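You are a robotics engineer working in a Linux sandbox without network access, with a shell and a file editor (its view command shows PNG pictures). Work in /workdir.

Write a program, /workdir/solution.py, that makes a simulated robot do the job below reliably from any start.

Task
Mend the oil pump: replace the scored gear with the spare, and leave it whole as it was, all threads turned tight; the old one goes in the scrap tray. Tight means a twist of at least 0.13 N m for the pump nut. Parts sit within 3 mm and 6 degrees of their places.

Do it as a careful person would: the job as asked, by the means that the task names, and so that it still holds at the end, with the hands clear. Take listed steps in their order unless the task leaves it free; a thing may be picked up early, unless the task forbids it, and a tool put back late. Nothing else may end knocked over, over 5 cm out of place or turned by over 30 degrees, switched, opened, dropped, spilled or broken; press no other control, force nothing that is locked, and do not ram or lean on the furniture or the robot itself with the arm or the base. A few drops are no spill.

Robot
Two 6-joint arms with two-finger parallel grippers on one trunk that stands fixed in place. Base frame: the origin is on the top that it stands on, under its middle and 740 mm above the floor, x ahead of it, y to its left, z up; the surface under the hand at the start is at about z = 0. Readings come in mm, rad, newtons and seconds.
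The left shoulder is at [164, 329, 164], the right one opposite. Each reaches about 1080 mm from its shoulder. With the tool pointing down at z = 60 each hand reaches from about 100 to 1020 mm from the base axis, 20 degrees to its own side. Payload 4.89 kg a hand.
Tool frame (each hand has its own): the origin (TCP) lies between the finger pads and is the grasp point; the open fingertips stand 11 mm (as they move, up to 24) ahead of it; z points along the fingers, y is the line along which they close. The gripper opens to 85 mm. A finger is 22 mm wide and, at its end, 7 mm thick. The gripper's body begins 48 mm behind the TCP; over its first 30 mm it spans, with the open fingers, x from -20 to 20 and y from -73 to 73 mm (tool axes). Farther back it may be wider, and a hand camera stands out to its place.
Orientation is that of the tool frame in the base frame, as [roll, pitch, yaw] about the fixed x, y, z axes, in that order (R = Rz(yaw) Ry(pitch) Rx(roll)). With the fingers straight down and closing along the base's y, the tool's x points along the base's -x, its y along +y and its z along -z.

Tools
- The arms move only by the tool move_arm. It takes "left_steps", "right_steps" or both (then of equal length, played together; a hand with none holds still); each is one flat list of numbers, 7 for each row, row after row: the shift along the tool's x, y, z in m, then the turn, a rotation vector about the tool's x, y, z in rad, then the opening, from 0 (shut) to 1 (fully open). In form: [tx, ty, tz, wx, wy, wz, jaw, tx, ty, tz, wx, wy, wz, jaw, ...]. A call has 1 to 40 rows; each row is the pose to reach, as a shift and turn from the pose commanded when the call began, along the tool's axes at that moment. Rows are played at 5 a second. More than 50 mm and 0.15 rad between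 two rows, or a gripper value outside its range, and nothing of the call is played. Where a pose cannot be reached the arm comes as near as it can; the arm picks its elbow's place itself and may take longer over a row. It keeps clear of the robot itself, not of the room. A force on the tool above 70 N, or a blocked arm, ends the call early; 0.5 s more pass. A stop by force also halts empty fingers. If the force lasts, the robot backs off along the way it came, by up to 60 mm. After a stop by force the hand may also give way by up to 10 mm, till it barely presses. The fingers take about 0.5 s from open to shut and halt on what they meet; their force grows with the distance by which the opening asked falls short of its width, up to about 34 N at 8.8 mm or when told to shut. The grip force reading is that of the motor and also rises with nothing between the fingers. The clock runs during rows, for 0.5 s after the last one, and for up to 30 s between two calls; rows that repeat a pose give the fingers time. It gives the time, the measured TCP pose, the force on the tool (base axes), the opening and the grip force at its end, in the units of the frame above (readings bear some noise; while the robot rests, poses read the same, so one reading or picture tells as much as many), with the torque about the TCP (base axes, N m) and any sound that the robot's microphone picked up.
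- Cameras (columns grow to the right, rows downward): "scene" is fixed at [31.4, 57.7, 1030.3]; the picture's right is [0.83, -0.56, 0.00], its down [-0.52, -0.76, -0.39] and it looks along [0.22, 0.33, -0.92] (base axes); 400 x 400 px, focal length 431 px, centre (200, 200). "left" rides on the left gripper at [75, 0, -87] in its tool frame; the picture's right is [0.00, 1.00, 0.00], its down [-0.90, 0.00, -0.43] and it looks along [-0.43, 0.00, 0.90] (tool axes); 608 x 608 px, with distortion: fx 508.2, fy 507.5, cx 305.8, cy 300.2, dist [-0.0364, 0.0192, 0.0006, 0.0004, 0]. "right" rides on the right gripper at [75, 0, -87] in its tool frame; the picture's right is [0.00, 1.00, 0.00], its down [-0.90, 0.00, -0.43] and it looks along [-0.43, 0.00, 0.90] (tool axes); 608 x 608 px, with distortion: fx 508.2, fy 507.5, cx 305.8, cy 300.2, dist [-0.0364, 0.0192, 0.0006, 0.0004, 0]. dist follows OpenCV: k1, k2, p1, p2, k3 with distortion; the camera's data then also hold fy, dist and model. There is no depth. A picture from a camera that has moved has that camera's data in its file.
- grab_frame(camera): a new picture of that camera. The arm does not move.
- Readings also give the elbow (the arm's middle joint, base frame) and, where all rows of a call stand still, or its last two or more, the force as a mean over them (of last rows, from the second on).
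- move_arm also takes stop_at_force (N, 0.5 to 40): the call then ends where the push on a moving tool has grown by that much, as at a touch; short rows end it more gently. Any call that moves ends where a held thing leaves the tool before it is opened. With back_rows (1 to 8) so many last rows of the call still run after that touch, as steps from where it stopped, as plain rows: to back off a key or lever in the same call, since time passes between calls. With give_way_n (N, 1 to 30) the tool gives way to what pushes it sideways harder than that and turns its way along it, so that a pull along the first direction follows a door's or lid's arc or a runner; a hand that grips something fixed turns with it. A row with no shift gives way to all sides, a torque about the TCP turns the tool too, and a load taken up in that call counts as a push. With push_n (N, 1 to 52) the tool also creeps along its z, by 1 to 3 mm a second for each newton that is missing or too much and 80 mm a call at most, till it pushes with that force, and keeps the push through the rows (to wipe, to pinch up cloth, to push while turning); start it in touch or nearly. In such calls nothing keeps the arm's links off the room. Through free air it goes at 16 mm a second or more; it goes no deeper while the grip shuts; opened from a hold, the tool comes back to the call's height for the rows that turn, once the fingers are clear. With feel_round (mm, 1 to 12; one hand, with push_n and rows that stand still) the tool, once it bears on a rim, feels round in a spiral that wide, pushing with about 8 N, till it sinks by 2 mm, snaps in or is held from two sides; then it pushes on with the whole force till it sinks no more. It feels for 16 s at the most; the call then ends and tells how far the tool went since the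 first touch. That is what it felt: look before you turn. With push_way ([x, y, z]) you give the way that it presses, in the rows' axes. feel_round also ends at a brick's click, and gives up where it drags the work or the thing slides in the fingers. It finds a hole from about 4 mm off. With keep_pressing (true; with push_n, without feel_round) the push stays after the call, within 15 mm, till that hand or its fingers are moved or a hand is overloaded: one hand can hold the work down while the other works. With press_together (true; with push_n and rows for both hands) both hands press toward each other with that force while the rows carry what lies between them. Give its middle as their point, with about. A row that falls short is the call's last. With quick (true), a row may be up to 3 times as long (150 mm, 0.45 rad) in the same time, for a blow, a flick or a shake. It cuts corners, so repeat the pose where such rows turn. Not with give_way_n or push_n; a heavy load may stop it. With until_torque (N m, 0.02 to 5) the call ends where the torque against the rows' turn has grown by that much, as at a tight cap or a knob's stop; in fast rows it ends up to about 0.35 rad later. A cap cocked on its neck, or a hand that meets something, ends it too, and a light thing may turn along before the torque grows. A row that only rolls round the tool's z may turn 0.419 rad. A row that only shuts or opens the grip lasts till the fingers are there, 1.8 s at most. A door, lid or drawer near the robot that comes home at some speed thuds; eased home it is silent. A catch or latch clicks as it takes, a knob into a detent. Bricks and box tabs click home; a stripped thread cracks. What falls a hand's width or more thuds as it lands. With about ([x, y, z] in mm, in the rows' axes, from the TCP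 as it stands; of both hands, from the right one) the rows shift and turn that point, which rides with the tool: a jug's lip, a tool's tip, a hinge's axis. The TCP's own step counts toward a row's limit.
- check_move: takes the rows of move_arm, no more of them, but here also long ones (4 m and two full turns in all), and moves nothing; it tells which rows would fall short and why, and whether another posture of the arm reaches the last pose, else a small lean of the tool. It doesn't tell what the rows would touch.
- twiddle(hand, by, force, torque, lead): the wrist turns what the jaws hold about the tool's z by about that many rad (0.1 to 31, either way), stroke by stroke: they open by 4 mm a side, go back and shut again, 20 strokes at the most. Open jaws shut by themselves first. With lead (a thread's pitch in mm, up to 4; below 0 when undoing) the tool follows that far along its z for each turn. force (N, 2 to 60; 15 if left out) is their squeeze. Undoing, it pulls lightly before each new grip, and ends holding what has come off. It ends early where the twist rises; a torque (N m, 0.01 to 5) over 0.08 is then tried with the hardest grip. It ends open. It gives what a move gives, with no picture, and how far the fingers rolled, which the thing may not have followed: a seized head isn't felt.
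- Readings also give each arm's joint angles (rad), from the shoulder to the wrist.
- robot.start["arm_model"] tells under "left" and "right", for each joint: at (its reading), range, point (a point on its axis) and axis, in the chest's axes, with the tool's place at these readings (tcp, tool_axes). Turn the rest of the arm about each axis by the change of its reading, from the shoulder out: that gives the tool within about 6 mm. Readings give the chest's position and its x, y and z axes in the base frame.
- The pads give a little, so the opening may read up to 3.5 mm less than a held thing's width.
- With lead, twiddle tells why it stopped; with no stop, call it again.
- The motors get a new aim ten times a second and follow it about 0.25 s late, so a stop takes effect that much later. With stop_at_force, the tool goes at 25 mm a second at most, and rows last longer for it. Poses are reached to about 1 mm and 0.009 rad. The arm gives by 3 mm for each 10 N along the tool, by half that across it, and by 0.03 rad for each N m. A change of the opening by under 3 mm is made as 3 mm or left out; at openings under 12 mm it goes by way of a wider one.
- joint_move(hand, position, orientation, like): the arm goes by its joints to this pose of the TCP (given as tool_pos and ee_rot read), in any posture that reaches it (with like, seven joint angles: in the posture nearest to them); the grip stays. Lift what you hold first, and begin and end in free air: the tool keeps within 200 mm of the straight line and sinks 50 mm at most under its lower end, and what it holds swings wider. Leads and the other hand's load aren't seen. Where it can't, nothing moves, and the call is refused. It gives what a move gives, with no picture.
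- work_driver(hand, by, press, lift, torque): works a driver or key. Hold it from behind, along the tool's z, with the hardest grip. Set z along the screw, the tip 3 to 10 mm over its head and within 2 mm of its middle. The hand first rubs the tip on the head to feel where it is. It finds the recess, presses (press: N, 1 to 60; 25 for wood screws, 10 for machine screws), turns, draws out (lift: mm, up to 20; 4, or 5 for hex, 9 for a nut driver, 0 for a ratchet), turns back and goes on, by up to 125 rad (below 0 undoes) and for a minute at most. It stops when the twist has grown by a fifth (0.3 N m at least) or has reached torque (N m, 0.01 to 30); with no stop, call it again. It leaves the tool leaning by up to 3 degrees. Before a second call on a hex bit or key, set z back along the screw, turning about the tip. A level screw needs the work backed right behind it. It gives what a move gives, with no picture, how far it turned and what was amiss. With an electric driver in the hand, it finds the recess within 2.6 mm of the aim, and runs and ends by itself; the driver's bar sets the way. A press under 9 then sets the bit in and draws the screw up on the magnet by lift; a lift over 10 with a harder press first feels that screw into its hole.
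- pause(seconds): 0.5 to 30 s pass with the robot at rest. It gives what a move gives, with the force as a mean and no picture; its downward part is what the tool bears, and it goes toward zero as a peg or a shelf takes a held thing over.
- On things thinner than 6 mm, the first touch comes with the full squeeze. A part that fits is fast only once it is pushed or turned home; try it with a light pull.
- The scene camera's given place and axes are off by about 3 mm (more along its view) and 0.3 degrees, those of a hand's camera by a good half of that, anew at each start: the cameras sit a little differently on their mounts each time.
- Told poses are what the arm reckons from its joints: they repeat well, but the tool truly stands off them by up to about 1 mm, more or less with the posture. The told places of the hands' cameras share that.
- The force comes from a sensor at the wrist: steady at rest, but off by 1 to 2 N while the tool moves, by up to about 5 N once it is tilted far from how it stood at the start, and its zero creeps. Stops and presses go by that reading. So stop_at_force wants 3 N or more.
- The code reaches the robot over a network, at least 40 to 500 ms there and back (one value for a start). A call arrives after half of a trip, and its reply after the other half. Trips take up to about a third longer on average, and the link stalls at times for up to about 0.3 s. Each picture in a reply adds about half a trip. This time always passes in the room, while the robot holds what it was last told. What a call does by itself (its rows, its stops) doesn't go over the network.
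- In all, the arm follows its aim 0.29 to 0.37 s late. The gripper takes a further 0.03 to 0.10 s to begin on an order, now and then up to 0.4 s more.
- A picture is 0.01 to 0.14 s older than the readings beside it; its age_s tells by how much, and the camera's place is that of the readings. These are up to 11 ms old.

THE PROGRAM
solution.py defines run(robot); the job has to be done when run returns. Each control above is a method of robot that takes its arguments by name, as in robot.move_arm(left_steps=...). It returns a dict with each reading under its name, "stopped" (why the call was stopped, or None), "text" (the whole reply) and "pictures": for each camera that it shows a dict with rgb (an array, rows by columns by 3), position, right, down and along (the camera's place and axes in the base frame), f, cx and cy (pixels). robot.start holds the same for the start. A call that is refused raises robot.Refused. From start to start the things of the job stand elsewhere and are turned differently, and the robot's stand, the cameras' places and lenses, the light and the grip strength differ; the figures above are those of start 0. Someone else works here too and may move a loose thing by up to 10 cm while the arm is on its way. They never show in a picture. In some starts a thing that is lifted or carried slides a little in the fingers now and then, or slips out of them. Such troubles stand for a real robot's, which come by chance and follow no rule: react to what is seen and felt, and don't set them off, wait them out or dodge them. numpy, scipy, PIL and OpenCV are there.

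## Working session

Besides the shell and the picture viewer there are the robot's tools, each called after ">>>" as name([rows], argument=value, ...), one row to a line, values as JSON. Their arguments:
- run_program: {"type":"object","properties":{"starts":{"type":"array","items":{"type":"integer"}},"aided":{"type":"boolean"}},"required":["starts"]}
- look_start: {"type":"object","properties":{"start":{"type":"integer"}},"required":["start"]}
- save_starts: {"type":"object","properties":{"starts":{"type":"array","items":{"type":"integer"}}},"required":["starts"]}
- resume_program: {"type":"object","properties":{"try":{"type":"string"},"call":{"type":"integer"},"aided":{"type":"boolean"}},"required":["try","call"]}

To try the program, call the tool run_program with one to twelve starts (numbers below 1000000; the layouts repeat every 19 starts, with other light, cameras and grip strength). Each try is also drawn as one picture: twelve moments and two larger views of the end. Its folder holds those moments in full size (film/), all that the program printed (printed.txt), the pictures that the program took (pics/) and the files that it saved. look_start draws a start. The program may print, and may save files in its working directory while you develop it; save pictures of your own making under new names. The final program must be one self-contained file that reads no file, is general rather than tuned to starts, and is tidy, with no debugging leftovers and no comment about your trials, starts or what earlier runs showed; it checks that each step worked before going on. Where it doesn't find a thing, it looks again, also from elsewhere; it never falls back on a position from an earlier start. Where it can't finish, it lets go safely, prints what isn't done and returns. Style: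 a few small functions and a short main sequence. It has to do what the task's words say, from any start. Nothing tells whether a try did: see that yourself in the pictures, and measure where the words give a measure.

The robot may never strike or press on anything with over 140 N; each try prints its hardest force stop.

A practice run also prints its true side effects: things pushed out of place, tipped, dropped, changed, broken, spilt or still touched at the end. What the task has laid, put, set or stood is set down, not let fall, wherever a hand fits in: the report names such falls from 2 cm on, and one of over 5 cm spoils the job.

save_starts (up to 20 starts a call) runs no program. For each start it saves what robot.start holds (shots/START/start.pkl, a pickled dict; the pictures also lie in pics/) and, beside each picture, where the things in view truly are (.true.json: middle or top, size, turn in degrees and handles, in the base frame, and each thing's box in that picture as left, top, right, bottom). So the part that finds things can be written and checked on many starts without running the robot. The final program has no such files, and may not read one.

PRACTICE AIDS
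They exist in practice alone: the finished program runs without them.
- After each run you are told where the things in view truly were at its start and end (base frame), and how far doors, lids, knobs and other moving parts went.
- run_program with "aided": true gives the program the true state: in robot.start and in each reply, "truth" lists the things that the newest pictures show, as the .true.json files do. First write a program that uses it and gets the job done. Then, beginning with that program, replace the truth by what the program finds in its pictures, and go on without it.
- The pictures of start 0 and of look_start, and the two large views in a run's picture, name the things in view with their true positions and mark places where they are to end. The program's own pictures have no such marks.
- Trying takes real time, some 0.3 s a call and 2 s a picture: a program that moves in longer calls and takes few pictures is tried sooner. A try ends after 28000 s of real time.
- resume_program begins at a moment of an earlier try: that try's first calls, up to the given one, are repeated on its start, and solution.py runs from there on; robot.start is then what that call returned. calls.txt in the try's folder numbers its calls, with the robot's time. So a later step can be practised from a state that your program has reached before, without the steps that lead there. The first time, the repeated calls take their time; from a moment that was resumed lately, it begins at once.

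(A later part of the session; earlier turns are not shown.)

```bash
cd /workdir && cat src/f_work.py
```

```text
# ---------------------------------------------------------------- looking and handling

# Rounds of stances from which the camera looks straight down at the bench.
SURVEYS = [[np.array([x, y, z, yaw, 0.445, 0]) for x, y, z, yaw in stances] for stances in (
    [(290, 160, 420, 0), (320, 10, 360, 0), (330, 300, 350, -1.3)],
    [(220, 260, 340, -0.6), (400, 200, 350, -0.9), (300, -140, 360, 0)],
    [(470, -60, 360, 0), (480, 130, 360, -0.5), (260, 0, 360, 1.57)])]
YAWS = np.arange(-1.57, 3.7, 0.52)
LEANS = np.linspace(-1.1, 1.1, 45)
FAINT, CLEAR = 0.33, 0.86
# How far a pose may be off along and about the base's axes.
LEVEL, RESTING = (2, 2, 0, 0, 0, 0.05), (3, 3, 0.5, 0.003, 0.003, 0.05)
LOOSE, FREE = (3, 3, 3, 0.03, 0.03, 0.05), (3, 3, 3, 0.1, 0.1, 0.1)
BACK = 55  # from a grasp to the last look before it
SAG = 6    # how far a part may have slid down in the fingers


def pinches(part):
    """Tool poses in which the fingers can pinch a part as it lies, with its width there and a cost."""
    for (middle, line, width), side in product(PINCHES[part.shape], (1, -1)):
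        x, y, z = side * part.pose[:3, :3] @ line
        if abs(z) > 0.6:
            continue
        level = shift(*apply(part.pose, middle)) @ turn(z=np.arctan2(-x, y)) @ turn(x=np.arcsin(z))
        for lean, overlap, aside in product(LEANS[7::3], (4, 10), (0, -6, 6)):
            tool = level @ turn(y=lean) @ DOWN @ shift(aside, 0, overlap - fingertip(width))
            cloud = apply(inv(tool) @ part.pose, part.shape.points)
            between = cloud[(np.abs(cloud[:, 0]) < 12) & (cloud[:, 2] < fingertip(width) + 1)]
            if cloud[:, 2].min() > -42 and np.abs(between[:, 1]).max() < width / 2 + 2.5:
                yield tool, width, 0.5 * abs(lean) + 2 * abs(z) + 2 / overlap + 0.1 * abs(aside) + 0.01 * abs(middle[0])


def landing(shape, grip, width):
    """The best way to put down a part that is held so: its cost and the tool's pose over the origin."""
    ups = np.c_[np.sin(LEANS), np.zeros(len(LEANS)), -np.cos(LEANS)]
    tilts = np.arccos((ups @ grip[:3, 2]).clip(-1, 1))
    levels = apply(grip, shape.points) @ ups.T
    depth, reach = -levels.min(0), -(hand_points(width) @ ups.T).min(0)
    costs = 3 * tilts + 0.5 * np.abs(LEANS) + np.maximum(reach - depth, 0) * (0.3 if shape is NUT else 3)
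    costs += 0.05 * tilts * np.maximum(levels.max(0) - 25, 0)  # a high end would swing against the palm
    costs += (tilts > RIGHTS_ITSELF[shape]) * ((15 if shape is PLATE else 5) + 15 * np.abs(tilts - FALLEN[shape][0]))
    k = costs.argmin()
    tool = turn(y=LEANS[k]) @ DOWN
    return costs[k], shift(*-middle_of(shape, tool @ grip)[:2], max(depth[k], reach[k] + 2)) @ tool


def swung(plate, share):
    """The pose of a slanting plate once it has swung this share of the way to level, about its low end."""
    cloud, axis = apply(plate, PLATE.points), np.cross(plate[:3, 2], (0, 0, 1))
    hinge = shift(*cloud[cloud[:, 2] < cloud[:, 2].min() + 1].mean(0))
    return hinge @ turn(*axis * share * tilt(plate) / norm(axis)) @ inv(hinge) @ plate


def shows_bores(view, plate):
    """Whether the plate shows the dark bores of its underside, and not its bosses."""
    ring = np.c_[polygon(4, 8, 0, 0, 0), np.full(8, 12 * (plate[2, 2] > 0))]
    bores, face = (view.at(view.image, apply(plate, [ring + (x, 0, 0), ring - (x, 0, 0)])).mean()
                   for x in (SHAFT_X, 42))
    return bores < 0.6 * face


class Worker:
    """The right hand at the bench: finds parts, picks them up and puts them down."""

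    def __init__(self, robot):
        self.hand, self.bench = Hand(robot, "right"), Bench()
        self.chosen, self.shunned = [], []  # tool poses of this step, and those of its failed tries
        self.searched = []                  # places where this step has looked in vain

    def choose(self, part, options, back=BACK):
        """Of options (tool pose, width, cost), the cheapest that the arm reaches clear of all but the part."""
        hand, ranked = self.hand, []
        solid, dangers = self.bench.heights(part), self.bench.dangers(part)
        shapes = {width: np.unique(np.vstack([hand_points(width), hand_points(min(width + GAP, OPEN))]), axis=0)
                  for width in {option[1] for option in options}}
        for k, (tool, width, cost) in enumerate(options):
            wrist, yaw = wrist_points(tool), stance_of(tool, 1.0)[3]
            points = np.vstack([apply(tool, shapes[width]), wrist])
            cells = self.bench.cells(points)
            if (points[:, 2] > solid[cells]).all() and (wrist[:, 2] > dangers[cells][-len(wrist):].clip(0, 150)).all():
                intrusion = np.maximum(dangers[cells] + 3 - points[:, 2], 0)
                cost += 15 * intrusion.mean() + 0.08 * intrusion.max() + stretch(tool) / 40
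                cost += 2 * (norm(apply(tool, CAMERA)[:2]) < 80)  # the trunk would block the view
                cost += 1.5 * sum(norm((tool - other) * (40, 40, 40, 1)) < 20 for other in self.shunned)
                ranked.append((cost + 0.2 * abs(yaw - hand.aim[3]) + 0.3 * abs(yaw - 0.8), k))
        for _, k in sorted(ranked)[:40]:
            stance = stance_of(options[k][0], 1.0)
            if hand.reaches(*self.route(backed(stance, back)), stance):
                self.chosen.append(options[k][0])
                return k, stance
        raise OutOfReach(f"the hand has no room at the {part.name}")

    def route(self, stance):
        """A way for hand and load over everything, from above where they are to this stance or above it."""
        hand = self.hand
        points, dangers = hand_points(max(hand.jaw, hand.width)), self.bench.dangers(hand.held)
        if hand.held:
            points = np.vstack([points, apply(shift(z=SAG) @ hand.grip, hand.held.shape.points)])
        way = np.array([hand.aim, *rows_along([hand.aim, stance], 5, 0.07)])
        passed = (np.vstack([apply(pose, points), wrist_points(pose)]) for pose in map(pose_of, way))
        needs = way[:, 2] + [(dangers[self.bench.cells(arm)] - arm[:, 2]).max() + 9 for arm in passed]
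        way[:, 2] = np.maximum(way[:, 2], ndimage.maximum_filter1d(needs, 11))
        return way[arch(way[:, 2])]

    def come_over(self, stance):
        hand, way = self.hand, self.route(stance)
        if not hand.held:
            hand.go(*way, way[-1])
        elif hand.go(way[0], step=5, stop_at_force=20):
            raise Failed(f"the {hand.held.name} is stuck")
        else:
            hand.go(*way[1:], way[-1], step=15)

    def look_from(self, stance):
        """A picture from this stance, or from as near it as the arm gets."""
        with suppress(OutOfReach):
            self.come_over(stance)
            if self.hand.aim[2] > stance[2] + 1:
                self.hand.go(stance, stance)
        return self.hand.look()

    def survey(self, stances):
        self.hand.set_jaw(OPEN)
        views = [self.look_from(stance) for stance in stances if self.hand.reaches(stance)]
        self.bench.note_bare(views)
        return views

    def settle(self, part, views, pose, give, reaches=(6, 4, 2.5, 2)):
        """Fit a part to the pictures from this pose on; gives a score, near 1 for a true pose, and the pose."""
        bench, others = self.bench, self.bench.things(part)
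        pose = fit(views, [(part.shape, pose)], give, others, reaches=reaches)[0] @ pose
        score = min(view.agreement(part.shape, pose, part.tint, others) for view in views) / CLARITY[part.shape]
        return score * bench.likelihood(part, pose) * (not bench.is_twin(part, pose, views[0])), pose

    def hypotheses(self, part, views, guess):
        """Scored poses near the guess: as guessed, at rest on a known level, then at rest on something unknown."""
        middle = middle_of(part.shape, guess)
        level = self.bench.heights(part)[self.bench.cells(middle)]
        slopes = (0, *FALLEN[part.shape])
        families = [(part.spins(shift(*-middle[:2]) @ guess), LOOSE)]
        families += [(part.rests(z, [slope]), RESTING) for z in {0, level} for slope in slopes]
        families += [(part.rests(z, [slope]), LOOSE if slope in slopes else FREE)
                     for z in level + np.array([14, 2, -12, 26]) if z > 0 for slope in (*slopes, 0.45)]

        def near(pose, slack):
            return norm(middle_of(part.shape, pose)[:2] - middle[:2]) < 45 + slack

        for rests, give in families:
            for _, pose in search(views[0], part.shape, part.tint, rests, near, 2):
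                poses = [pose, part.moved(pose, turn(z=PI))] if 0.6 < tilt(pose) < 2.6 else [pose]
                poses = [self.settle(part, views[:1], pose, LEVEL, (5, 3))[1] for pose in poses]
                yield max((self.settle(part, views, pose, give) for pose in poses), key=score_of)

    def recognise(self, part, views, guess):
        """The part's pose near the guess in two pictures, or None."""
        hits = [(0, guess)]
        for hit in self.hypotheses(part, views, guess):
            hits.append(hit)
            if hit[0] > CLEAR:
                break
        hits.sort(key=score_of, reverse=True)
        jolts = np.random.default_rng(0).normal(0, (2, 2, 3, 0.15, 0.15, 0.15), (3, 12, 6))
        for k, hit in enumerate(hits[:3] if 0.25 < hits[0][0] < 0.75 else []):
            for jolt in jolts[k]:
                hit = max(hit, self.settle(part, views, part.moved(hit[1], nudge(jolt)), FREE), key=score_of)
            hits.append(hit)
        score, pose = max(hits, key=score_of)
        if part.shape is PLATE and shows_bores(views[0], pose) != (pose[2, 2] < 0):
            score, pose = self.settle(part, views, pose @ shift(z=12) @ turn(x=PI), FREE)
        if score < SURE[part.shape]:
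            return None
        upset = tilt(pose) > 0.1 or (part.handled and abs(pose[2, 3] - GEAR_Z) > 3)
        if part is self.bench.spare and upset and self.is_upended(part, views, pose):
            return self.settle(part, views, pose @ shift(z=57) @ turn(x=PI), FREE)[1]
        return pose

    def is_upended(self, gear, views, pose):
        """Whether a gear is the other way round than this pose has it.

        Its teeth sit nearer its foot. Seen from above, they seem 0.7 mm lower on the shaft than they are.
        """
        others, slides = self.bench.things(gear), []
        for piece, other in ((SHAFT, TEETH), (TEETH, SHAFT)):
            motion = fit(views, [(piece, pose)], (0, 0, 2, 0, 0, 0), [(other, pose), *others], axes=pose)[0]
            slides.append((inv(pose) @ motion @ pose)[2, 3])
        return slides[1] - slides[0] + 0.7 * pose[2, 2] > 0.43

    def inspect(self, part, guess):
        """Look at a place from close by, from two sides, and note the part's pose if it is there."""
        middle = middle_of(part.shape, guess)
        over = shift(z=max(60 + 1.2 * part.shape.radius, 120 - middle[2])) @ DOWN
        self.hand.jaw = OPEN
        stance = self.choose(part, [(shift(*middle) @ turn(z=yaw) @ turn(y=lean) @ over, OPEN, 4 * abs(lean))
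                                    for yaw in YAWS for lean in (0, 0.4, -0.3)], back=0)[1]
        aside = np.r_[25 * pose_of(stance)[:3, 1], 0, 0, 0]
        pose = self.recognise(part, [self.look_from(stance + side * aside) for side in (-1, 1)], guess)
        if pose is None:
            return False
        if tilt(pose) < 0.05:
            pose = shift(z=-pose[2, 3] * (pose[2, 3] < 2.5)) @ upright(pose)
        part.pose = pose
        return True

    def candidates(self, part, views, fallen):
        """Where the survey's pictures suggest that the part lies, the likeliest first."""
        bench, hits, promise = self.bench, [], self.bench.promise(part)
        top = bench.heights(part)[bench.cells(place_of(bench.seat(42, 0)))]
        for z in (0, top) if fallen and part is not bench.tray else (0,):
            rests = part.rests(z, [0]) + (part.rests(z, FALLEN[part.shape])[::2] if fallen else [])
            allowed = bench.hiding_places(part, z)
            for view in views:
                for score, pose in search(view, part.shape, part.tint, rests, allowed, 6):
                    middle = middle_of(part.shape, pose)
                    visits = sum(norm(middle - place) < 40 for place in self.searched)
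                    if not bench.is_twin(part, pose, view):
                        hits.append((score + promise[bench.cells(middle)] - 0.15 * visits, pose))
        distinct = []
        for score, pose in sorted(hits, key=score_of, reverse=True):
            middle = middle_of(part.shape, pose)
            if score > 0.2 and bench.likelihood(part, shift(z=12) @ pose) and all(
                    norm(middle - middle_of(part.shape, other)) > 25 for other in distinct):
                distinct.append(pose)
        return distinct[:3]

    def find(self, part):
        """Bring the part's pose up to date: look where it last was, then all over the bench."""
        last = part.pose
        if last is not None and self.inspect(part, last):
            return
        part.pose = None
        for stances, fallen in [(SURVEYS[0], False)] * (last is None) + [(stances, True) for stances in SURVEYS]:
            for guess in self.candidates(part, self.survey(stances), fallen):
                with suppress(OutOfReach):
                    if self.inspect(part, guess):
                        return
                self.searched.append(middle_of(part.shape, guess))
        part.pose = last
        raise Failed(f"the {part.name} is nowhere to be seen")

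    def pick(self, part, options=None):
        """Take hold of a part that was just found, after a last look; by default from above, as it stands."""
        hand = self.hand
        options = options or [(part.pose @ grasp, part.width, 0) for grasp in part.grasps()]
        k, stance = self.choose(part, options)
        hand.jaw = options[k][1] + GAP
        view = self.look_from(backed(stance, BACK))
        score, pose = self.settle(part, [view], part.pose, (1.5, 1.5, 0, 0, 0, 0.03))
        if score < FAINT:
            raise Failed(f"the {part.name} is no longer where it was")
        stance, part.pose = stance_of(pose @ inv(part.pose) @ pose_of(stance), stance[3]), pose
        hand.go(backed(stance, 45))
        if hand.go(backed(stance, 12), stance, step=4, stop_at_force=7):
            raise Failed(f"the fingers met something on their way to the {part.name}")
        self.take_hold(part, options[k][1])

    def take_hold(self, part, width):
        hand, part.handled = self.hand, True
        hand.set_jaw(width - 11 if width > 25 else SHUT)
        if abs(hand.width - width) > 4.5:
            raise Failed(f"the fingers missed the {part.name}")
        hand.held, hand.grip = part, inv(hand.pose) @ part.pose
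        hand.grip = shift(y=-middle_of(part.shape, hand.grip)[1]) @ hand.grip

    def sight_grip(self, guess):
        """The pose in the fingers that the held part shows in a new picture."""
        hand, part = self.hand, self.hand.held
        view, best = hand.look(), (FAINT, None)
        for slide, swing in product((0, 3, 6, 9), (0, -0.12, 0.12)):
            pose = hand.pose @ shift(z=slide + 15) @ turn(y=swing) @ shift(z=-15) @ guess
            pose = fit([view], [(part.shape, pose)], (1.5, 0.4, 2, 0.005, 0.03, 0.03), axes=hand.pose,
                       reaches=(7, 5, 3, 2))[0] @ pose
            best = max(best, (view.agreement(part.shape, pose, part.tint), inv(hand.pose) @ pose), key=score_of)
            if best[0] > 0.55:
                break
        if best[1] is None:
            raise Failed(f"the {part.name} has shifted in the fingers")
        return best[1]

    def check_grip(self):
        """Allow for a slide of the held part in the fingers since it was last sighted."""
        hand = self.hand
        sighted = self.sight_grip(hand.sighted)
        before, now = (apply(grip, hand.held.shape.points) for grip in (hand.sighted, sighted))
        if norm(np.cross(now - before, SIGHT), axis=1).mean() > 0.85:
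            hand.grip, hand.sighted = sighted @ inv(hand.sighted) @ hand.grip, sighted

    def put(self, goals, exact=False):
        """Lower the held part toward one of the goals, till it touches; tells how far short of it it ended.

        A part that has to lie is best laid with its top away from the arm, from where it can be stood up.
        """
        hand, part = self.hand, self.hand.held
        costs = [norm((goal - hand.pose)[:2, 3]) / 100 + 10 * tilt(goal) - 2.5 * goal[1, 2] for goal in goals]
        k, stance = self.choose(part, [(goal @ inv(hand.grip), hand.width, cost) for goal, cost in zip(goals, costs)])
        self.come_over(stance + 8 * Z)
        if exact:
            self.check_grip()
            stance = stance_of(goals[k] @ inv(hand.grip), stance[3])
            hand.go(raised(stance, hand.aim[2]))
        try:
            if not hand.go(stance + 5 * Z, step=2 if exact else 5, stop_at_force=7):
                hand.go(stance - 6 * Z, step=1, stop_at_force=4)
        finally:
            part.pose = hand.pose @ hand.grip
        return part.pose[2, 3] - goals[k][2, 3]

    def release(self):
        self.hand.let_go()
        self.hand.go(self.hand.aim + 50 * Z)

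    def set_down(self):
        """Put the held part on a free spot of the bench, as near upright as the grip allows."""
        hand, bench, part = self.hand, self.bench, self.hand.held
        rest = landing(part.shape, hand.grip, hand.width)[1] @ hand.grip
        slants = part is bench.plate and 0.1 < tilt(rest) < PI / 2
        if slants:
            rest = shift(*-swung(rest, 1)[:2, 3]) @ rest
        turns = np.array([0, PI]) - heading(rest) if part is bench.plate else YAWS
        if self.put([spot @ turn(z=angle) @ rest for spot in bench.free_spots(part) for angle in turns]) > 10:
            bench.bare &= norm(bench.places - part.middle()[:2], axis=2) > 20
            raise Failed(f"something lies where the {part.name} was to go")
        if slants:
            self.swing_level(part)
        self.release()

    def swing_level(self, plate):
        """With its low end on the bench, let the held plate swing level between the fingers."""
        hand, start, ahead = self.hand, plate.pose, fingertip(plate.width) - 5
        pinch, plate.pose = apply(inv(hand.grip), (0, 0, ahead)), swung(start, 1)
        hand.go(*[backed(np.r_[apply(swung(start, share), pinch), hand.aim[3], hand.aim[4:] * (1 - share)], ahead)
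                  for share in np.linspace(0, 1, 12)], step=6, swing=0.07, stop_at_force=25)

    def drag(self, part):
        """Press the shut fingers on a part and draw it away from what hems it in."""
        hand, middle, levels = self.hand, part.middle()[:2], apply(part.pose, part.shape.points)[:, 2]
        around = self.bench.places[self.bench.dangers(part) < levels.min() + 4] - middle
        away = np.exp(-norm(around, axis=1) / 25) @ around
        top, tips = shift(*middle, levels.max()), DOWN @ shift(z=-fingertip(SHUT))
        stance = self.choose(part, [(top @ turn(z=yaw) @ turn(y=lean) @ tips, SHUT, abs(lean))
                                    for yaw in YAWS for lean in LEANS[7::3]])[1]
        hand.jaw = SHUT
        self.look_from(backed(stance, BACK))
        if hand.go(stance + 6 * Z, stance - 8 * Z, step=3, stop_at_force=6):
            hand.go(hand.aim - 3 * Z)
            hand.go(hand.aim + np.r_[50 * away / norm(away), np.zeros(4)], step=5, stop_at_force=30)
        hand.go(backed(hand.aim, BACK))

    def rearrange(self, part):
        """Pinch a fallen or hemmed-in part wherever it can be had and set it down in the open, or else drag it."""
        with suppress(OutOfReach):
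            self.pick(part, [(tool, width, cost + landing(part.shape, inv(tool) @ part.pose, width)[0])
                             for tool, width, cost in pinches(part)])
        if self.hand.held:
            self.set_down()
        else:
            self.drag(part)
        self.find(part)
```

```bash
cd /workdir && cat src/g_steps.py; cat dev/build.sh dev/hook.py dev/e23.py dev/resume.py
```

```text
# ---------------------------------------------------------------- the steps of the job

TIGHT = 0.22
STROKE, ROLL = 5 * FLAT, 0.39
TRIES = 8


def closed_pump(pose):
    return [(BODY, pose), (PLATE, pose @ shift(z=PLATE_Z))]


def spot_pump(bench, views):
    """The pose of the closed pump in the survey's pictures."""
    roominess, best = bench.roominess(330), (0.33, None)
    for view in views:
        for _, plate in search(view, PLATE, GREY, bench.plate.rests(PLATE_Z, [0]),
                               lambda pose, slack: slack or roominess[bench.cells(place_of(pose))] > 0.4, 2):
            pose = plate @ shift(z=-PLATE_Z)
            pose = fit(views, closed_pump(pose), (3, 3, 0, 0, 0, 0.05))[0] @ pose
            score = np.mean([other.agreement(*thing, GREY, closed_pump(pose)[:1])
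                             for other in views for thing in closed_pump(pose)])
            best = max(best, (score, pose), key=score_of)
    return best[1]


def locate_pump(worker):
    """Find the pump, and from all round it learn how the camera sits on the hand."""
    hand, bench = worker.hand, worker.bench
    for stances in SURVEYS:
        views = worker.survey(stances)
        pose = spot_pump(bench, views)
        if pose is not None:
            break
    else:
        raise Failed("the pump is nowhere to be seen")
    bench.body.pose = pose
    close = [worker.look_from(np.r_[pose[:2, 3], 160, yaw, 0, 0]) for yaw in (-PI / 2, 0, PI / 2, PI)]
    motion, mount = fit(views + close, closed_pump(pose), (3, 3, 0, 0, 0, 0.03), loose_mount=True,
                        reaches=(12, 8, 6, 4, 3, 2, 2))
    bench.body.pose, hand.mount = motion @ pose, hand.mount @ mount
    bench.plate.pose = bench.seat(0, PLATE_Z)
    if min(view.agreement(PLATE, bench.plate.pose, GREY) for view in close) < 0.33:
        raise Failed("the pump does not look as it should")
    bench.ports.pose = bench.seat(0, 25) @ turn(x=PI / 2) @ shift(z=-48)
    for nut, x in zip(bench.nuts, (-STUD_X, STUD_X)):
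        nut.pose = bench.seat(x, NUT_Z)


def roll_nut(hand, way, **stops):
    """One stroke with the held nut, along its thread: up for way 1, down for way -1."""
    roll = hand.mid_yaw + way * 2.75 - hand.aim[3]
    return hand.go(hand.aim + roll * (YAW + Z * PITCH / (2 * PI)), swing=ROLL, **stops)


def regrip_nut(worker, way):
    hand, nut = worker.hand, worker.hand.held
    nut.pose = hand.pose @ hand.grip
    hand.let_go(11)
    hand.go(hand.aim - way * STROKE * YAW, swing=ROLL)
    worker.take_hold(nut, nut.width)


def is_on_thread(hand):
    """Pull lightly at the held nut."""
    rest, height, push = hand.aim, hand.stance[2], hand.push
    hand.go(rest + 3 * Z, rest + 3 * Z)
    caught = hand.stance[2] - height < 1.5 or push - hand.push > 4
    if caught:
        hand.go(rest)
    return caught


def unscrew(worker, nut):
    nut.pose = upright(nut.pose)
    worker.pick(nut)
    for _ in range(14):
        if not is_on_thread(worker.hand):
            return
        roll_nut(worker.hand, 1)
        if not is_on_thread(worker.hand):
            return
        regrip_nut(worker, 1)
    raise Failed(f"the {nut.name} does not come off")


def take(worker, part):
    """Get a part that was just found into the hand, upright and free to be lifted."""
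    if part.shape is NUT and any(is_at(part.pose, worker.bench.seat(x, NUT_Z), 4, 14) for x in (-STUD_X, STUD_X)):
        return unscrew(worker, part)
    for _ in range(4):
        if tilt(part.pose) < 0.01:
            with suppress(OutOfReach):
                return worker.pick(part)
        worker.rearrange(part)
    raise Failed(f"the {part.name} does not stand up")


def set_aside(worker, part):
    """Take a part off the pump and stand it on the bench."""
    worker.survey(SURVEYS[0][:1])
    worker.find(part)
    if part.pose[2, 3] > 1 or tilt(part.pose) > 0.01:
        take(worker, part)
        if part.pose[2, 3] > 1:
            return worker.set_down()
        worker.release()


def tell_gears(worker):
    """See which of the two gears in the open pump is the scored one, by its rust."""
    bench = worker.bench
    worker.hand.jaw = OPEN
    view = worker.look_from(np.r_[place_of(bench.seat(0, 150)), wrap(heading(bench.body.pose) - 0.8, PI) + 0.8, 0, 0])
    seats = [bench.seat(x, GEAR_Z) for x in (-SHAFT_X, SHAFT_X)]
    shaft_end = np.c_[polygon(3.5, 16, 0, 0, 0), np.full(16, GEAR.height)]
    rust = [view.at(view.tinted(RUST), apply(seat, shaft_end)).mean() for seat in seats]
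    if np.ptp(rust) < 0.4:
        raise Failed("neither gear looks scored")
    bench.drive.pose, bench.scored.pose = (seats[k] for k in np.argsort(rust))


def is_in_tray(bench):
    inside = apply(inv(bench.tray.pose), bench.scored.middle())
    return np.abs(inside[:2]).max() < 48 and inside[2] < 40


def places_in(tray):
    """Poses of a gear on the tray's floor: upright, or leaning toward the arm for a far reach."""
    x, y = tray.pose[:2, 3] - BASES["right"]
    floor = shift(*tray.pose[:2, 3], 3.6) @ turn(z=np.arctan2(y, x))
    return [floor @ shift(out) @ turn(y=lean) @ turn(z=yaw) for out, lean in ((-15, 0), (10, -0.5)) for yaw in YAWS]


def scrap(worker):
    """Take the scored gear out and stand it in the tray."""
    bench = worker.bench
    worker.find(bench.tray)
    worker.find(bench.scored)
    if not is_in_tray(bench):
        take(worker, bench.scored)
        worker.put(places_in(bench.tray))
        worker.release()
        worker.find(bench.tray)
        worker.find(bench.scored)
    if not is_in_tray(bench):
        raise Failed("the scored gear is not in the tray")


def meshing_pose(worker):
    """The pose in the empty pocket in which a gear meshes with the drive gear, with a little play."""
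    bench, drive = worker.bench, worker.bench.drive
    side = np.sign(apply(inv(bench.body.pose), place_of(drive.pose))[0])
    worker.hand.jaw = OPEN
    view = worker.look_from(np.r_[place_of(drive.pose)[:2], 150, wrap(heading(bench.body.pose) - 0.8, PI) + 0.8, 0, 0])
    score, pose = max((worker.settle(drive, [view], spin, (0.5, 0.5, 0.3, 0, 0, 0.05), (4, 3, 2))
                       for spin in drive.spins(drive.pose)), key=score_of)
    if score < 0.25:
        raise Failed("the drive gear's teeth cannot be made out")
    drive.pose = pose
    return bench.seat(-side * (SHAFT_X + 0.5), GEAR_Z) @ turn(z=TOOTH / 2 - heading(inv(bench.body.pose) @ pose))


def insert(worker, part, seat, turns):
    """Bring a part that was just found into its seat, trying a little differently where it catches."""
    take(worker, part)
    worker.hand.sighted = worker.sight_grip(worker.hand.grip)
    for x, y, angle in [(0, 0, 0), (0.9, 0, 0.08), (-0.9, 0, -0.08), (0, 0.9, 0.16), (0, -0.9, -0.16)]:
        goal = seat @ shift(x, y) @ turn(z=angle * (part.shape is GEAR))
        if worker.put([goal @ turn(z=other) for other in turns], exact=True) < 2.5:
            worker.release()
            return worker.find(part)
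    raise Failed(f"the {part.name} does not go into its seat")


def refit(worker, part, seat, turns):
    """See to it that a part sits in its seat."""
    worker.find(part)
    if not is_at(part.pose, seat, 2, 2):
        insert(worker, part, seat, turns)
    if not is_at(part.pose, seat, 2, 2):
        raise Failed(f"the {part.name} is not in its seat")


def fit_spare(worker):
    refit(worker, worker.bench.spare, meshing_pose(worker), np.arange(10) * TOOTH)


def fit_plate(worker):
    refit(worker, worker.bench.plate, worker.bench.seat(0, PLATE_Z), [0, PI])


def run_down(worker, nut):
    """Turn a nut down its stud, and then tight; tells whether the torque was reached."""
    hand = worker.hand
    nut.pose = upright(nut.pose)
    worker.pick(nut)
    for _ in range(12):
        if roll_nut(hand, -1, until_torque=0.12) or (hand.pose @ hand.grip)[2, 3] < NUT_Z + 1.8:
            break
        regrip_nut(worker, -1)
    nut.pose = hand.pose @ hand.grip
    for _ in range(3):
        hand.twiddle(by=12, lead=PITCH, force=30, torque=TIGHT)
        if hand.stopped:
            break
    tight = "torque asked for" in hand.stopped
    hand.go(hand.aim + 50 * Z)
    return tight


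def fasten(worker, nut, x):
    """Put a nut on its stud and turn it tight."""
    seat = worker.bench.seat(x, NUT_Z)
    worker.find(nut)
    if not is_at(nut.pose, seat, 2.5, 12):
        insert(worker, nut, seat @ shift(z=THREAD_Z - NUT_Z), YAWS)
    if not is_at(nut.pose, seat, 2.5, 12):
        raise Failed(f"the {nut.name} is not on its stud")
    tight = run_down(worker, nut)
    worker.find(nut)
    if not (tight and is_at(nut.pose, seat, 2.5, 2)):
        raise Failed(f"the {nut.name} is not tight")


def recover(worker):
    """After a mishap: set down what is still held, or let it go where it rests, and lift the hand clear."""
    hand = worker.hand
    if hand.held:
        with suppress(Failed):
            worker.set_down()
    with suppress(Failed):
        if hand.held:
            hand.go(np.r_[hand.aim[:2], 20, hand.aim[3:]], step=3, stop_at_force=5)
    with suppress(Failed):
        if hand.jaw < hand.width - 2:
            hand.let_go()
        hand.go(raised(hand.aim, 170))


def attempt(worker, step, *arguments):
    """Do a step, starting it again from a fresh look whenever it fails."""
    worker.chosen, worker.shunned, worker.searched = [], [], []
    for _ in range(TRIES):
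        try:
            step(worker, *arguments)
            return True
        except (Failed, ValueError) as trouble:
            print("Trouble:", trouble)
            worker.shunned = list(worker.chosen)
            recover(worker)
    return False


def run(robot):
    with suppress(Failed):
        park(Hand(robot, "left"))
    worker = Worker(robot)
    first, second = worker.bench.nuts
    steps = [("find the pump", locate_pump),
             ("take off the first nut", set_aside, first),
             ("take off the second nut", set_aside, second),
             ("take off the end plate", set_aside, worker.bench.plate),
             ("tell which gear is scored", tell_gears),
             ("put the scored gear in the scrap tray", scrap),
             ("fit the spare gear", fit_spare),
             ("put the end plate back", fit_plate),
             ("tighten the first nut", fasten, first, -STUD_X),
             ("tighten the second nut", fasten, second, STUD_X)]
    while steps and attempt(worker, *steps[0][1:]):
        steps.pop(0)
    with suppress(Failed):
        worker.hand.go(raised(worker.hand.aim, 320))
    print("Not done: " + "; ".join(step[0] for step in steps) if steps else "The pump is mended.")
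#!/bin/bash
cd /workdir; cat src/[a-z]_*.py > solution.py
[ "$1" = final ] || cat dev/hook.py $@ >> solution.py
python3 -c "exec(open('/workdir/solution.py').read().split('# ======== dev')[0])" && wc -l solution.py


# ======== development hook (not part of the final program)
import pickle, time as _time, traceback, os
_log=open('log.txt','w'); _S={'clock':0,'n':0,'truth':[],'calls':0}
def L(*a): print('%6.1f #%d'%(_S['clock'],_S['calls']),*a,file=_log,flush=True)
def P(p): return 'None' if p is None else '(%.1f %.1f %.1f|%.1f %.1f)'%(*p[:3,3],np.degrees(heading(p)),np.degrees(tilt(p)))
def F(v,n=1): return '('+' '.join(f'{x:.{n}f}' for x in v)+')'
def TR(part,pose):
    if pose is None: return ''
    m=middle_of(part.shape,pose); ts=[t for t in _S['truth'] or [] if 'centre' in t]
    if not ts: return ''
    t=min(ts,key=lambda t:norm(np.array(t['centre'])-m)+(0 if part.name.split()[-1][:4] in t['name'] or part.name[:5] in t['name'] else 30))
    return 'T %s %s yaw %s tilt %s d=%s'%(t['name'],F(t['centre'],0),t.get('yaw'),t.get('tilt'),F(m-t['centre']))
class _Robot:
    def __init__(s,r): s.r=r; s.start=r.start; s.Refused=r.Refused
    def __getattr__(s,name):
        def f(**kw):
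            r=getattr(s.r,name)(**kw); _S['calls']+=1
            _S['clock']=r.get('clock',_S['clock'])
            if name=='grab_frame': _S['truth']=r.get('truth'); _S['pic']=r['pictures'][kw['camera']]
            elif name=='check_move':
                if 'short' in r['text']: L('      check',r['text'][:170])
            else:
                extra=[l[:200] for l in r['text'].split('\n') if not l.startswith(('clock','left_','right_','chest','right joints allow','left joints allow','stopped'))]
                o={k:v for k,v in kw.items() if 'steps' not in k}
                L('      ',name[:4],len(kw.get('right_steps',[]))//7,o or '',F(r['right_tool_pos']),'y%.2f'%(r['right_joint angles'][0]-r['right_joint angles'][6]),'w',r['right_gripper_width'],'F',F(r['right_force']),'Tz',r['right_wrist_torque'][2],(r['stopped'] or '')[:110],*extra)
            return r
        return f
def _wrap(owner,name,after):
    f=getattr(owner,name) if owner else globals()[name]
    def g(*a,**k):
        t=_time.process_time(); r=f(*a,**k); after(r,_time.process_time()-t,*a); return r
    g.__name__=name
    setattr(owner,name,g) if owner else globals().__setitem__(name,g)
_go=Hand.go
def _go2(h,*way,**k):
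    r=_go(h,*way,**k)
    if k.get('step')==2: L('    lateral error',F((h.stance-way[-1])[:2]))
    return r
Hand.go=_go2
def _look(v,dt,h):
    _S['n']+=1; n='v%03d'%_S['n']; p=dict(_S['pic']); cv2.imwrite(n+'.png',p.pop('rgb')[...,::-1]); v.n=n
    pickle.dump(dict(pic=p,tool=h.pose,width=h.width,mount=h.mount,white=h.white,truth=_S['truth'],grip=h.grip,held=h.held and h.held.name,poses={q.name:q.pose for q in _S['w'].bench.parts},bare=np.packbits(_S['w'].bench.bare)),open(n+'.pkl','wb')); L('    look',n)
_wrap(Hand,'look',_look)
_wrap(Worker,'__init__',lambda r,dt,w,_:_S.__setitem__('w',w))
_wrap(Worker,'settle',lambda r,dt,w,part,views,*a:L('    settle',part.name,len(views),'%.2f'%r[0],P(r[1])))
_wrap(Worker,'inspect',lambda r,dt,w,part,g:L('  INSPECT',part.name,r,P(part.pose),TR(part,part.pose),'cpu %.1f'%dt))
_wrap(Worker,'is_upended',lambda r,dt,w,*a:L('    upended',r))
_wrap(Worker,'candidates',lambda r,dt,w,part,*a:L('  CAND',part.name,*map(P,r),'cpu %.1f'%dt))
_wrap(Worker,'pick',lambda r,dt,w,part,*a:L('  PICK',part.name,P(part.pose),TR(part,part.pose),'w',w.hand.width))
_wrap(Worker,'put',lambda r,dt,w,*a:L('  PUT',P(w.hand.held.pose),'short %.1f'%r))
_wrap(Worker,'choose',lambda r,dt,w,part,o,*a:L('    choose',len(o),F(r[1],2),'w',o[r[0]][1],'cost %.1f'%o[r[0]][2],'cpu %.1f'%dt))
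_wrap(Worker,'sight_grip',lambda r,dt,w,g:L('  SIGHT',F(middle_of(w.hand.held.shape,r)-middle_of(w.hand.held.shape,g)),F(np.degrees(Rotation.from_matrix((r@inv(g))[:3,:3]).as_rotvec()))))
_cg=Worker.check_grip
def _check(w):
    h=w.hand; old=h.grip; r=_cg(w); d=h.grip@inv(old); part=h.held
    L('  GRIP',part.name,'moved',F(middle_of(part.shape,h.grip)-middle_of(part.shape,old)),F(np.degrees(Rotation.from_matrix(d[:3,:3]).as_rotvec())),TR(part,h.pose@h.grip)); return r
Worker.check_grip=_check
_wrap(None,'locate_pump',lambda r,dt,w:L('PUMP',P(w.bench.body.pose),F(w.hand.mount[:3,3])))
_at=attempt
def attempt(w,step,*a):
    L('STEP',step.__name__,*[getattr(x,'name',x) for x in a]); return _at(w,step,*a)
_print=print
def print(*a,**k):
    if 'file' not in k: L('PRINT',*a); a=('%.0f'%_S['clock'],*a)
    _print(*a,**k)
_run=run
def run(robot):
    try: _run(_Robot(robot))
    except Exception: print(traceback.format_exc()[-900:])

# stress test: the hook opens the fingers during some carries
_rng={}
_go3=Hand.go
def _dropping(h,*way,**k):
    if not _rng: _rng['r']=np.random.default_rng(int(abs(sum(h.robot.start['right_joint angles']))*1e5)+SEED); _rng['n']={}
    r=_rng['r']
    if h.held and k.get('step')==15 and _rng['n'].get(h.held.name,0)<LIMIT.get(h.held.name,1) and r.random()<CHANCE.get(h.held.name,.4):
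        rows=rows_along([h.aim,*way],15,0.14)
        if len(rows)>3:
            n=r.integers(2,min(len(rows),39)); part=h.held; _rng['n'][part.name]=_rng['n'].get(part.name,0)+1
            st=h.rows(rows[:n+1]); v=st['right_steps']; v[-1]=v[-8]=min(h.width+14,85)/85
            h.read(h.robot.move_arm(**st)); h.aim=h.stance; h.held=None; h.jaw=h.width
            print('INJECTED drop of',part.name,'at',P(h.pose@h.grip)); raise Failed(f"the {part.name} slipped out of the fingers")
    return _go3(h,*way,**k)
Hand.go=_dropping
SEED=2
LIMIT={'spare gear':1,'scored gear':1,'end plate':2}
CHANCE={'spare gear':.9,'scored gear':.6,'end plate':.5,'first nut':.3,'second nut':.3}
# usage: resume.py RUN CALL FIRSTSTEP [LASTSTEP]  -> dev/eR.py with the state known at the first picture after CALL
import sys,re,pickle,base64,zlib
run,call,first=sys.argv[1],int(sys.argv[2]),int(sys.argv[3]); last=int((sys.argv+[9])[4])
for l in open(f'/workdir/runs/{run}/log.txt'):
    m=re.search(r'#(\d+) +look (v\d+)',l)
    if m and int(m.group(1))>call: break
d=pickle.load(open(f'/workdir/runs/{run}/{m.group(2)}.pkl','rb'))
if 'bare' not in d:
    t_=float(l.split()[0]); exec(open('/workdir/dev/maps.py').read()); d['bare']=np.packbits(rebuild(run,t_).bare)
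s={'mount':d['mount'].tolist(),'white':d['white'].tolist(),'poses':{k:None if v is None else v.tolist() for k,v in d['poses'].items()},'bare':base64.b64encode(zlib.compress(d['bare'].tobytes())).decode()}
open('/workdir/dev/eR.py','w').write(f'''
import base64,zlib
STATE={s!r}
def _run(robot):
    w=Worker(robot); b=w.bench; w.hand.mount=np.array(STATE['mount']); w.hand.white=np.array(STATE['white']); w.hand.jaw=w.hand.width
    for q in b.parts[1:]: q.pose=None if STATE['poses'][q.name] is None else np.array(STATE['poses'][q.name])
    b.bare=np.unpackbits(np.frombuffer(zlib.decompress(base64.b64decode(STATE['bare'])),np.uint8)).reshape(b.SIZE)>0
    a,c=b.nuts
    for st in [(locate_pump,),(set_aside,a),(set_aside,c),(set_aside,b.plate),(tell_gears,),(scrap,),(fit_spare,),(fit_plate,),(fasten,a,-STUD_X),(fasten,c,STUD_X)][{first}:{last}+1]:
        ok=attempt(w,*st); print(st[0].__name__,ok)
        if not ok: break
    w.hand.go(raised(w.hand.aim,320))
''')
```

```bash
cd /workdir && cat dev/key.sh dev/log.sh dev/vis.py dev/insp.py; dev/key.sh 034_start3 640 800 | cut -c1-220
```

```text
#!/bin/bash
# usage: key.sh run [from] [to]
awk -v a=${2:-0} -v b=${3:-1e9} '$1>=a && $1<=b' /workdir/runs/$1/log.txt | grep -E "STEP|INSPECT|CAND|PICK|PUT|PRINT|GRIP.*moved \((-?0\.[1-9]|-?[1-9])|heard|limit" | sed -E 's/ +/ /g; s/ Tz [-0-9.]+//; s/ cpu [0-9.]+//; s/stopped in row/st/; s/\(right hand\): //; s/; the commanded pose is now the measured one//' | cut -c1-165
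#!/bin/bash
# usage: log.sh run from to
awk -v a=$2 -v b=$3 '$1>=a && $1<=b' /workdir/runs/$1/log.txt | grep -vE "settle .* 1 |settle .* 2 (-|0\.[012])|lateral|look v|SIGHT" | sed -E 's/ +/ /g; s/ Tz [-0-9.]+//; s/stopped in row/st/; s/\(right hand\): //; s/the force on the tool changed by as much as was asked.*/touch/; s/; the commanded pose is now the measured one//' | cut -c1-${4:-170}
import pickle,sys,time,glob
for f_ in sorted(glob.glob('/workdir/src/[a-z]_*.py')): exec(open(f_).read())
def load(f):
    d=pickle.load(open(f+'.pkl','rb')); p=d['pic']; p['rgb']=cv2.imread(f+'.png')[...,::-1].copy()
    v=View(p,d['tool'],d['width'],d['mount'],d['white']); v.d=d; return v
def bench_of(v):
    b=Bench()
    for q in b.parts: q.pose=v.d['poses'].get(q.name)
    if 'bare' in v.d: b.bare=np.unpackbits(v.d['bare']).reshape(b.SIZE)>0
    return b
def overlay(view,things,box=None,sc=3,others=(),pad=12):
    im=np.clip(view.image*1.2,0,255).astype(np.uint8); im[view.open==0,2]=110
    pts=np.vstack([view.edges(sh,po,[*things,*others])[1] for sh,po in things]) if things else np.zeros((0,2))
    if box is None: lo=np.maximum(pts.min(0)-pad,0).astype(int); hi=np.minimum(pts.max(0)+pad,607).astype(int)
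    else: lo,hi=np.array(box[:2]),np.array(box[2:])
    im=cv2.resize(im[lo[1]:hi[1],lo[0]:hi[0]],None,fx=sc,fy=sc,interpolation=cv2.INTER_CUBIC)
    for u in (pts-lo+0.5)*sc-0.5: cv2.circle(im,(int(round(u[0])),int(round(u[1]))),1,(255,0,0),-1)
    return im
def sheet(ims,f='/tmp/m.png',cols=2):
    w=max(i.shape[1] for i in ims);h=max(i.shape[0] for i in ims); W=np.zeros((h*((len(ims)+cols-1)//cols),w*cols,3),np.uint8)
    for k,i in enumerate(ims): W[k//cols*h:k//cols*h+i.shape[0],k%cols*w:k%cols*w+i.shape[1]]=i
    cv2.imwrite(f,W[...,::-1])
def P(p): return '(%.1f %.1f %.1f|%.1f %.1f)'%(*p[:3,3],np.degrees(heading(p)),np.degrees(np.arccos(np.clip(p[2,2],-1,1))))
# usage: insp.py run:time ...   shows the inspection's pictures with the fitted pose
exec(open('/workdir/dev/vis.py').read())
import re
def inspection(run,t):
    d='/workdir/runs/'+run+'/'; looks=[]; lines=open(d+'log.txt').read().split('\n'); sc=[]
    for i,l in enumerate(lines):
        m=re.search(r'look (v\d+)',l)
        if m: looks.append(m.group(1)); sc=[]
        if 'settle' in l and re.search(r' 2 [-\d.]+ \(',l): sc.append(l.split('settle')[1])
        m=re.search(r'INSPECT (.*?) (True|False)',l)
        if m and float(l.split()[0])>=t-0.1:
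            vs=[load(d+n) for n in looks[-2:]]
            nxt='v%03d'%(int(looks[-1][1:])+1)
            try: pose=pickle.load(open(d+nxt+'.pkl','rb'))['poses'][m.group(1)]
            except Exception: pose=None
            return vs,m.group(1),pose if m.group(2)=='True' else None,l,sc
if __name__=='__main__':
    ims=[]
    for a in sys.argv[1:]:
        run,t=a.split(':'); vs,name,pose,l,sc=inspection(run,float(t)); b=bench_of(vs[0]); part=[p for p in b.parts if p.name==name][0]
        print(re.sub(' +',' ',l)[:170]); print('  ',sorted(sc,key=lambda s:-float(re.search(r' 2 ([-\d.]+)',s).group(1)))[:3])
        print('  ',[(t['name'],t.get('centre'),t.get('tilt'),t.get('yaw')) for t in vs[1].d['truth'] or [] if name.split()[-1][:4] in t['name'] or name[:5] in t['name']])
        ims.append(overlay(vs[1],[(part.shape,pose)] if pose is not None else [],box=(0,0,608,608),sc=1,others=b.things(part)))
    sheet(ims,cols=3)
 644.8 #351 PUT (103.6 185.9 0.4|179.9 4.4) short -0.5
 655.3 #358 INSPECT spare gear True (106.3 186.4 0.0|179.1 0.0) T spare (105 186 29) yaw 179.0 tilt 0 d=(1.3 0.4 -0.0)
 664.1 #364 PICK spare gear (106.0 185.9 0.0|179.1 0.0) T spare (105 186 29) yaw 179.0 tilt 0 d=(1.0 -0.1 -0.0) w 14.1
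 671.1 #369 GRIP spare gear moved (1.8 -0.6 -0.4) (-0.2 0.1 0.0) T spare (351 38 117) yaw -108.0 tilt 1 d=(1.3 -0.5 0.1)
 680.7 #372 PUT (351.0 38.3 30.2|-107.2 0.2) short 0.4
 688.6 #379 INSPECT spare gear True (350.7 38.1 30.8|-107.6 0.0) T spare (350 39 59) yaw -107.0 tilt 0 d=(0.7 -0.9 0.8)
 688.6 #379 STEP fit_plate
 692.8 #384 INSPECT end plate True (239.5 51.7 0.0|-46.8 0.0) T pump end plate (238 52 11) yaw -47.0 tilt 0 d=(1.5 -0.3 -0.2)
 703.0 #390 PICK end plate (239.0 52.0 0.0|-46.8 0.0) T pump end plate (238 52 11) yaw -47.0 tilt 0 d=(1.0 -0.0 -0.2) w 56.1
 714.6 #397 PUT (350.5 54.9 94.9|-89.8 0.1) short 23.9
 726.4 #404 PUT (350.7 54.9 70.8|-89.9 0.3) short -0.2
 733.4 #411 INSPECT end plate True (351.7 55.0 70.8|-90.5 0.0) T pump end plate (350 55 81) yaw -91.0 tilt 0 d=(1.7 -0.0 0.6)
 733.4 #411 STEP fasten first nut -60.0
 738.0 #416 INSPECT first nut True (247.1 114.6 0.0|179.7 0.0) T pump nut (246 114 8) yaw 179.0 tilt 0 d=(1.1 0.6 -0.5)
 748.1 #423 PICK first nut (247.3 114.3 0.0|179.1 0.0) T pump nut (246 114 8) yaw 179.0 tilt 0 d=(1.3 0.3 -0.5) w 16.8
 755.5 #427 PRINT INJECTED drop of first nut at (350.7 114.8 115.0|179.9 0.2)
 755.5 #427 PRINT Trouble: the first nut slipped out of the fingers
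 760.8 #433 INSPECT first nut False (247.3 114.3 0.0|179.1 0.0) T pump nut (163 191 9) yaw 14.0 tilt 99 d=(84.3 -76.7 -1.5)
 771.2 #443 CAND first nut (233.1 -14.1 0.0|0.0 0.0) (165.2 190.7 15.1|168.0 180.0) (249.8 -224.7 0.0|12.0 0.0)
 781.5 #448 INSPECT first nut True (233.9 -13.1 0.0|12.0 0.0) T pump nut (233 -14 8) yaw -109.0 tilt 0 d=(0.9 0.9 -0.5)
 785.5 #451 PRINT Trouble: the first nut is no longer where it was
 791.3 #457 INSPECT first nut True (234.2 -13.0 0.0|12.0 0.0) T pump nut (233 -14 8) yaw -109.0 tilt 0 d=(1.2 1.0 -0.5)
 798.8 #460 PRINT Trouble: the first nut is no longer where it was
```

```bash
cd /workdir && dev/key.sh 034_start3 0 330 | grep -E "nut" | cut -c1-200; dev/key.sh 034_start3 798 2000 | cut -c1-200; dev/log.sh 034_start3 771 786 200
```

```text
 38.7 #19 STEP set_aside first nut
 53.0 #28 INSPECT first nut True (351.0 115.3 83.1|-90.0 0.0) T pump nut (350 115 90) yaw -90.0 tilt 0 d=(1.0 0.3 0.6)
 61.8 #34 PICK first nut (351.2 115.4 83.1|-90.0 0.0) T pump nut (350 115 90) yaw -90.0 tilt 0 d=(1.2 0.4 0.6) w 16.8
 182.6 #101 STEP set_aside second nut
 192.3 #110 INSPECT second nut True (351.1 -4.8 83.2|-89.8 0.0) T pump nut (350 -5 90) yaw -90.0 tilt 0 d=(1.1 0.2 0.7)
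 201.1 #116 PICK second nut (351.0 -4.7 83.2|-90.1 0.0) T pump nut (350 -5 90) yaw -90.0 tilt 0 d=(1.0 0.3 0.7) w 16.8
 798.8 #460 PRINT Trouble: the first nut is no longer where it was
 807.3 #466 INSPECT first nut True (234.1 -12.9 0.0|11.3 0.0) T pump nut (233 -14 8) yaw -109.0 tilt 0 d=(1.1 1.1 -0.5)
 811.8 #469 PRINT Trouble: the first nut is no longer where it was
 818.1 #475 INSPECT first nut True (234.3 -13.3 0.0|12.7 0.0) T pump nut (233 -14 8) yaw -109.0 tilt 0 d=(1.3 0.7 -0.5)
 822.7 #478 PRINT Trouble: the first nut is no longer where it was
 829.9 #484 INSPECT first nut True (233.8 -12.7 0.0|11.0 0.0) T pump nut (233 -14 8) yaw -109.0 tilt 0 d=(0.8 1.3 -0.5)
 835.8 #487 PRINT Trouble: the first nut is no longer where it was
 843.4 #493 INSPECT first nut True (233.8 -13.2 0.0|10.7 0.0) T pump nut (233 -14 8) yaw -109.0 tilt 0 d=(0.8 0.8 -0.5)
 856.4 #499 PICK first nut (233.7 -13.3 0.0|11.6 0.0) T pump nut (233 -14 8) yaw -109.0 tilt 0 d=(0.7 0.7 -0.5) w 16.8
 864.5 #504 PUT (210.0 -65.7 0.0|28.7 0.4) short 0.0
 871.4 #511 INSPECT first nut True (210.5 -65.5 0.0|29.6 0.0) T pump nut (210 -66 8) yaw -92.0 tilt 0 d=(0.5 0.5 -0.5)
 880.0 #517 PICK first nut (210.9 -66.1 0.0|27.9 0.0) T pump nut (210 -66 8) yaw -92.0 tilt 0 d=(0.9 -0.1 -0.5) w 17.2
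 893.1 #525 PUT (350.6 115.5 91.9|28.4 0.3) short 0.1
 899.5 #532 INSPECT first nut True (351.2 115.2 92.3|28.0 0.0) T pump nut (350 115 99) yaw -92.0 tilt 0 d=(1.2 0.2 0.8)
 907.7 #538 PICK first nut (350.9 115.1 92.3|27.8 0.0) T pump nut (350 115 99) yaw -92.0 tilt 0 d=(0.9 0.1 0.8) w 16.8
1013.1 #570 INSPECT first nut True (351.1 115.4 83.1|-162.3 0.0) T pump nut (350 115 90) yaw -102.0 tilt 0 d=(1.1 0.4 0.6)
1013.1 #570 STEP fasten second nut 60.0
1017.5 #575 INSPECT second nut False (245.0 -5.6 0.9|-151.0 0.9) T spare (350 39 59) yaw -107.0 tilt 0 d=(-104.9 -44.5 -50.6)
1028.5 #585 CAND second nut (164.3 191.2 15.1|156.0 180.0) (249.6 -223.8 0.0|-30.0 0.0) (391.1 49.0 92.7|-0.0 98.5)
1039.3 #590 INSPECT second nut True (157.5 189.2 11.2|-165.7 98.6) T pump nut (163 191 9) yaw 14.0 tilt 99 d=(1.7 0.0 1.1)
1049.9 #596 PICK second nut (157.3 189.2 11.2|-165.3 98.6) T pump nut (163 191 9) yaw 14.0 tilt 99 d=(1.4 0.1 1.1) w 20.8
1061.4 #601 PUT (116.3 230.4 6.3|118.3 30.3) short 0.7
1069.9 #608 INSPECT second nut True (118.4 230.0 0.0|-0.2 0.0) T pump nut (117 229 8) yaw -61.0 tilt 0 d=(1.4 1.0 -0.5)
1079.1 #614 PICK second nut (118.2 229.9 0.0|-0.8 0.0) T pump nut (117 229 8) yaw -61.0 tilt 0 d=(1.2 0.9 -0.5) w 16.8
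1089.7 #619 GRIP second nut moved (-1.7 0.2 0.6) (0.0 -0.7 0.4) T pump nut (351 -6 122) yaw -91.0 tilt 0 d=(0.5 2.0 -0.6)
1095.4 #622 PUT (351.2 -3.7 92.6|-30.8 0.5) short 0.8
1101.7 #629 INSPECT second nut True (351.1 -4.8 92.4|-30.6 0.0) T pump nut (350 -5 99) yaw -91.0 tilt 0 d=(1.1 0.2 0.9)
1110.2 #635 PICK second nut (351.2 -4.8 92.4|-30.7 0.0) T pump nut (350 -5 99) yaw -91.0 tilt 0 d=(1.2 0.2 0.9) w 16.8
1214.0 #667 INSPECT second nut True (351.2 -4.9 83.4|137.3 0.0) T pump nut (350 -5 90) yaw -103.0 tilt 0 d=(1.2 0.1 0.9)
1216.1 #668 PRINT The pump is mended.
 771.2 #442 move 12 (330.4 300.2 349.1) y-1.35 w 85.3 F (0.2 -0.6 -2.3) 
 771.2 #443 CAND first nut (233.1 -14.1 0.0|0.0 0.0) (165.2 190.7 15.1|168.0 180.0) (249.8 -224.7 0.0|12.0 0.0) cpu 3.4
 771.2 #444 choose 33 (233.06 -14.07 120.00 0.51 -0.00 0.00) w 85.0 cost 0.0 cpu 0.1
 779.8 #445 move 19 (245.6 -37.0 121.5) y0.51 w 85.3 F (0.4 0.1 -0.8) 
 781.5 #447 move 4 (221.1 7.7 120.2) y0.51 w 85.3 F (0.6 -0.3 -1.1) 
 781.5 #448 settle first nut 2 1.01 (233.9 -13.1 -0.5|12.0 1.6)
 781.5 #448 INSPECT first nut True (233.9 -13.1 0.0|12.0 0.0) T pump nut (233 -14 8) yaw -109.0 tilt 0 d=(0.9 0.9 -0.5) cpu 0.6
 781.5 #449 choose 936 (229.39 -17.06 27.90 0.73 -0.00 0.00) w 19 cost 1.1 cpu 0.3
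 785.5 #450 move 4 (229.3 -17.4 82.9) y0.73 w 36.8 F (0.3 -0.2 -0.6) 
 785.5 #451 PRINT Trouble: the first nut is no longer where it was
```

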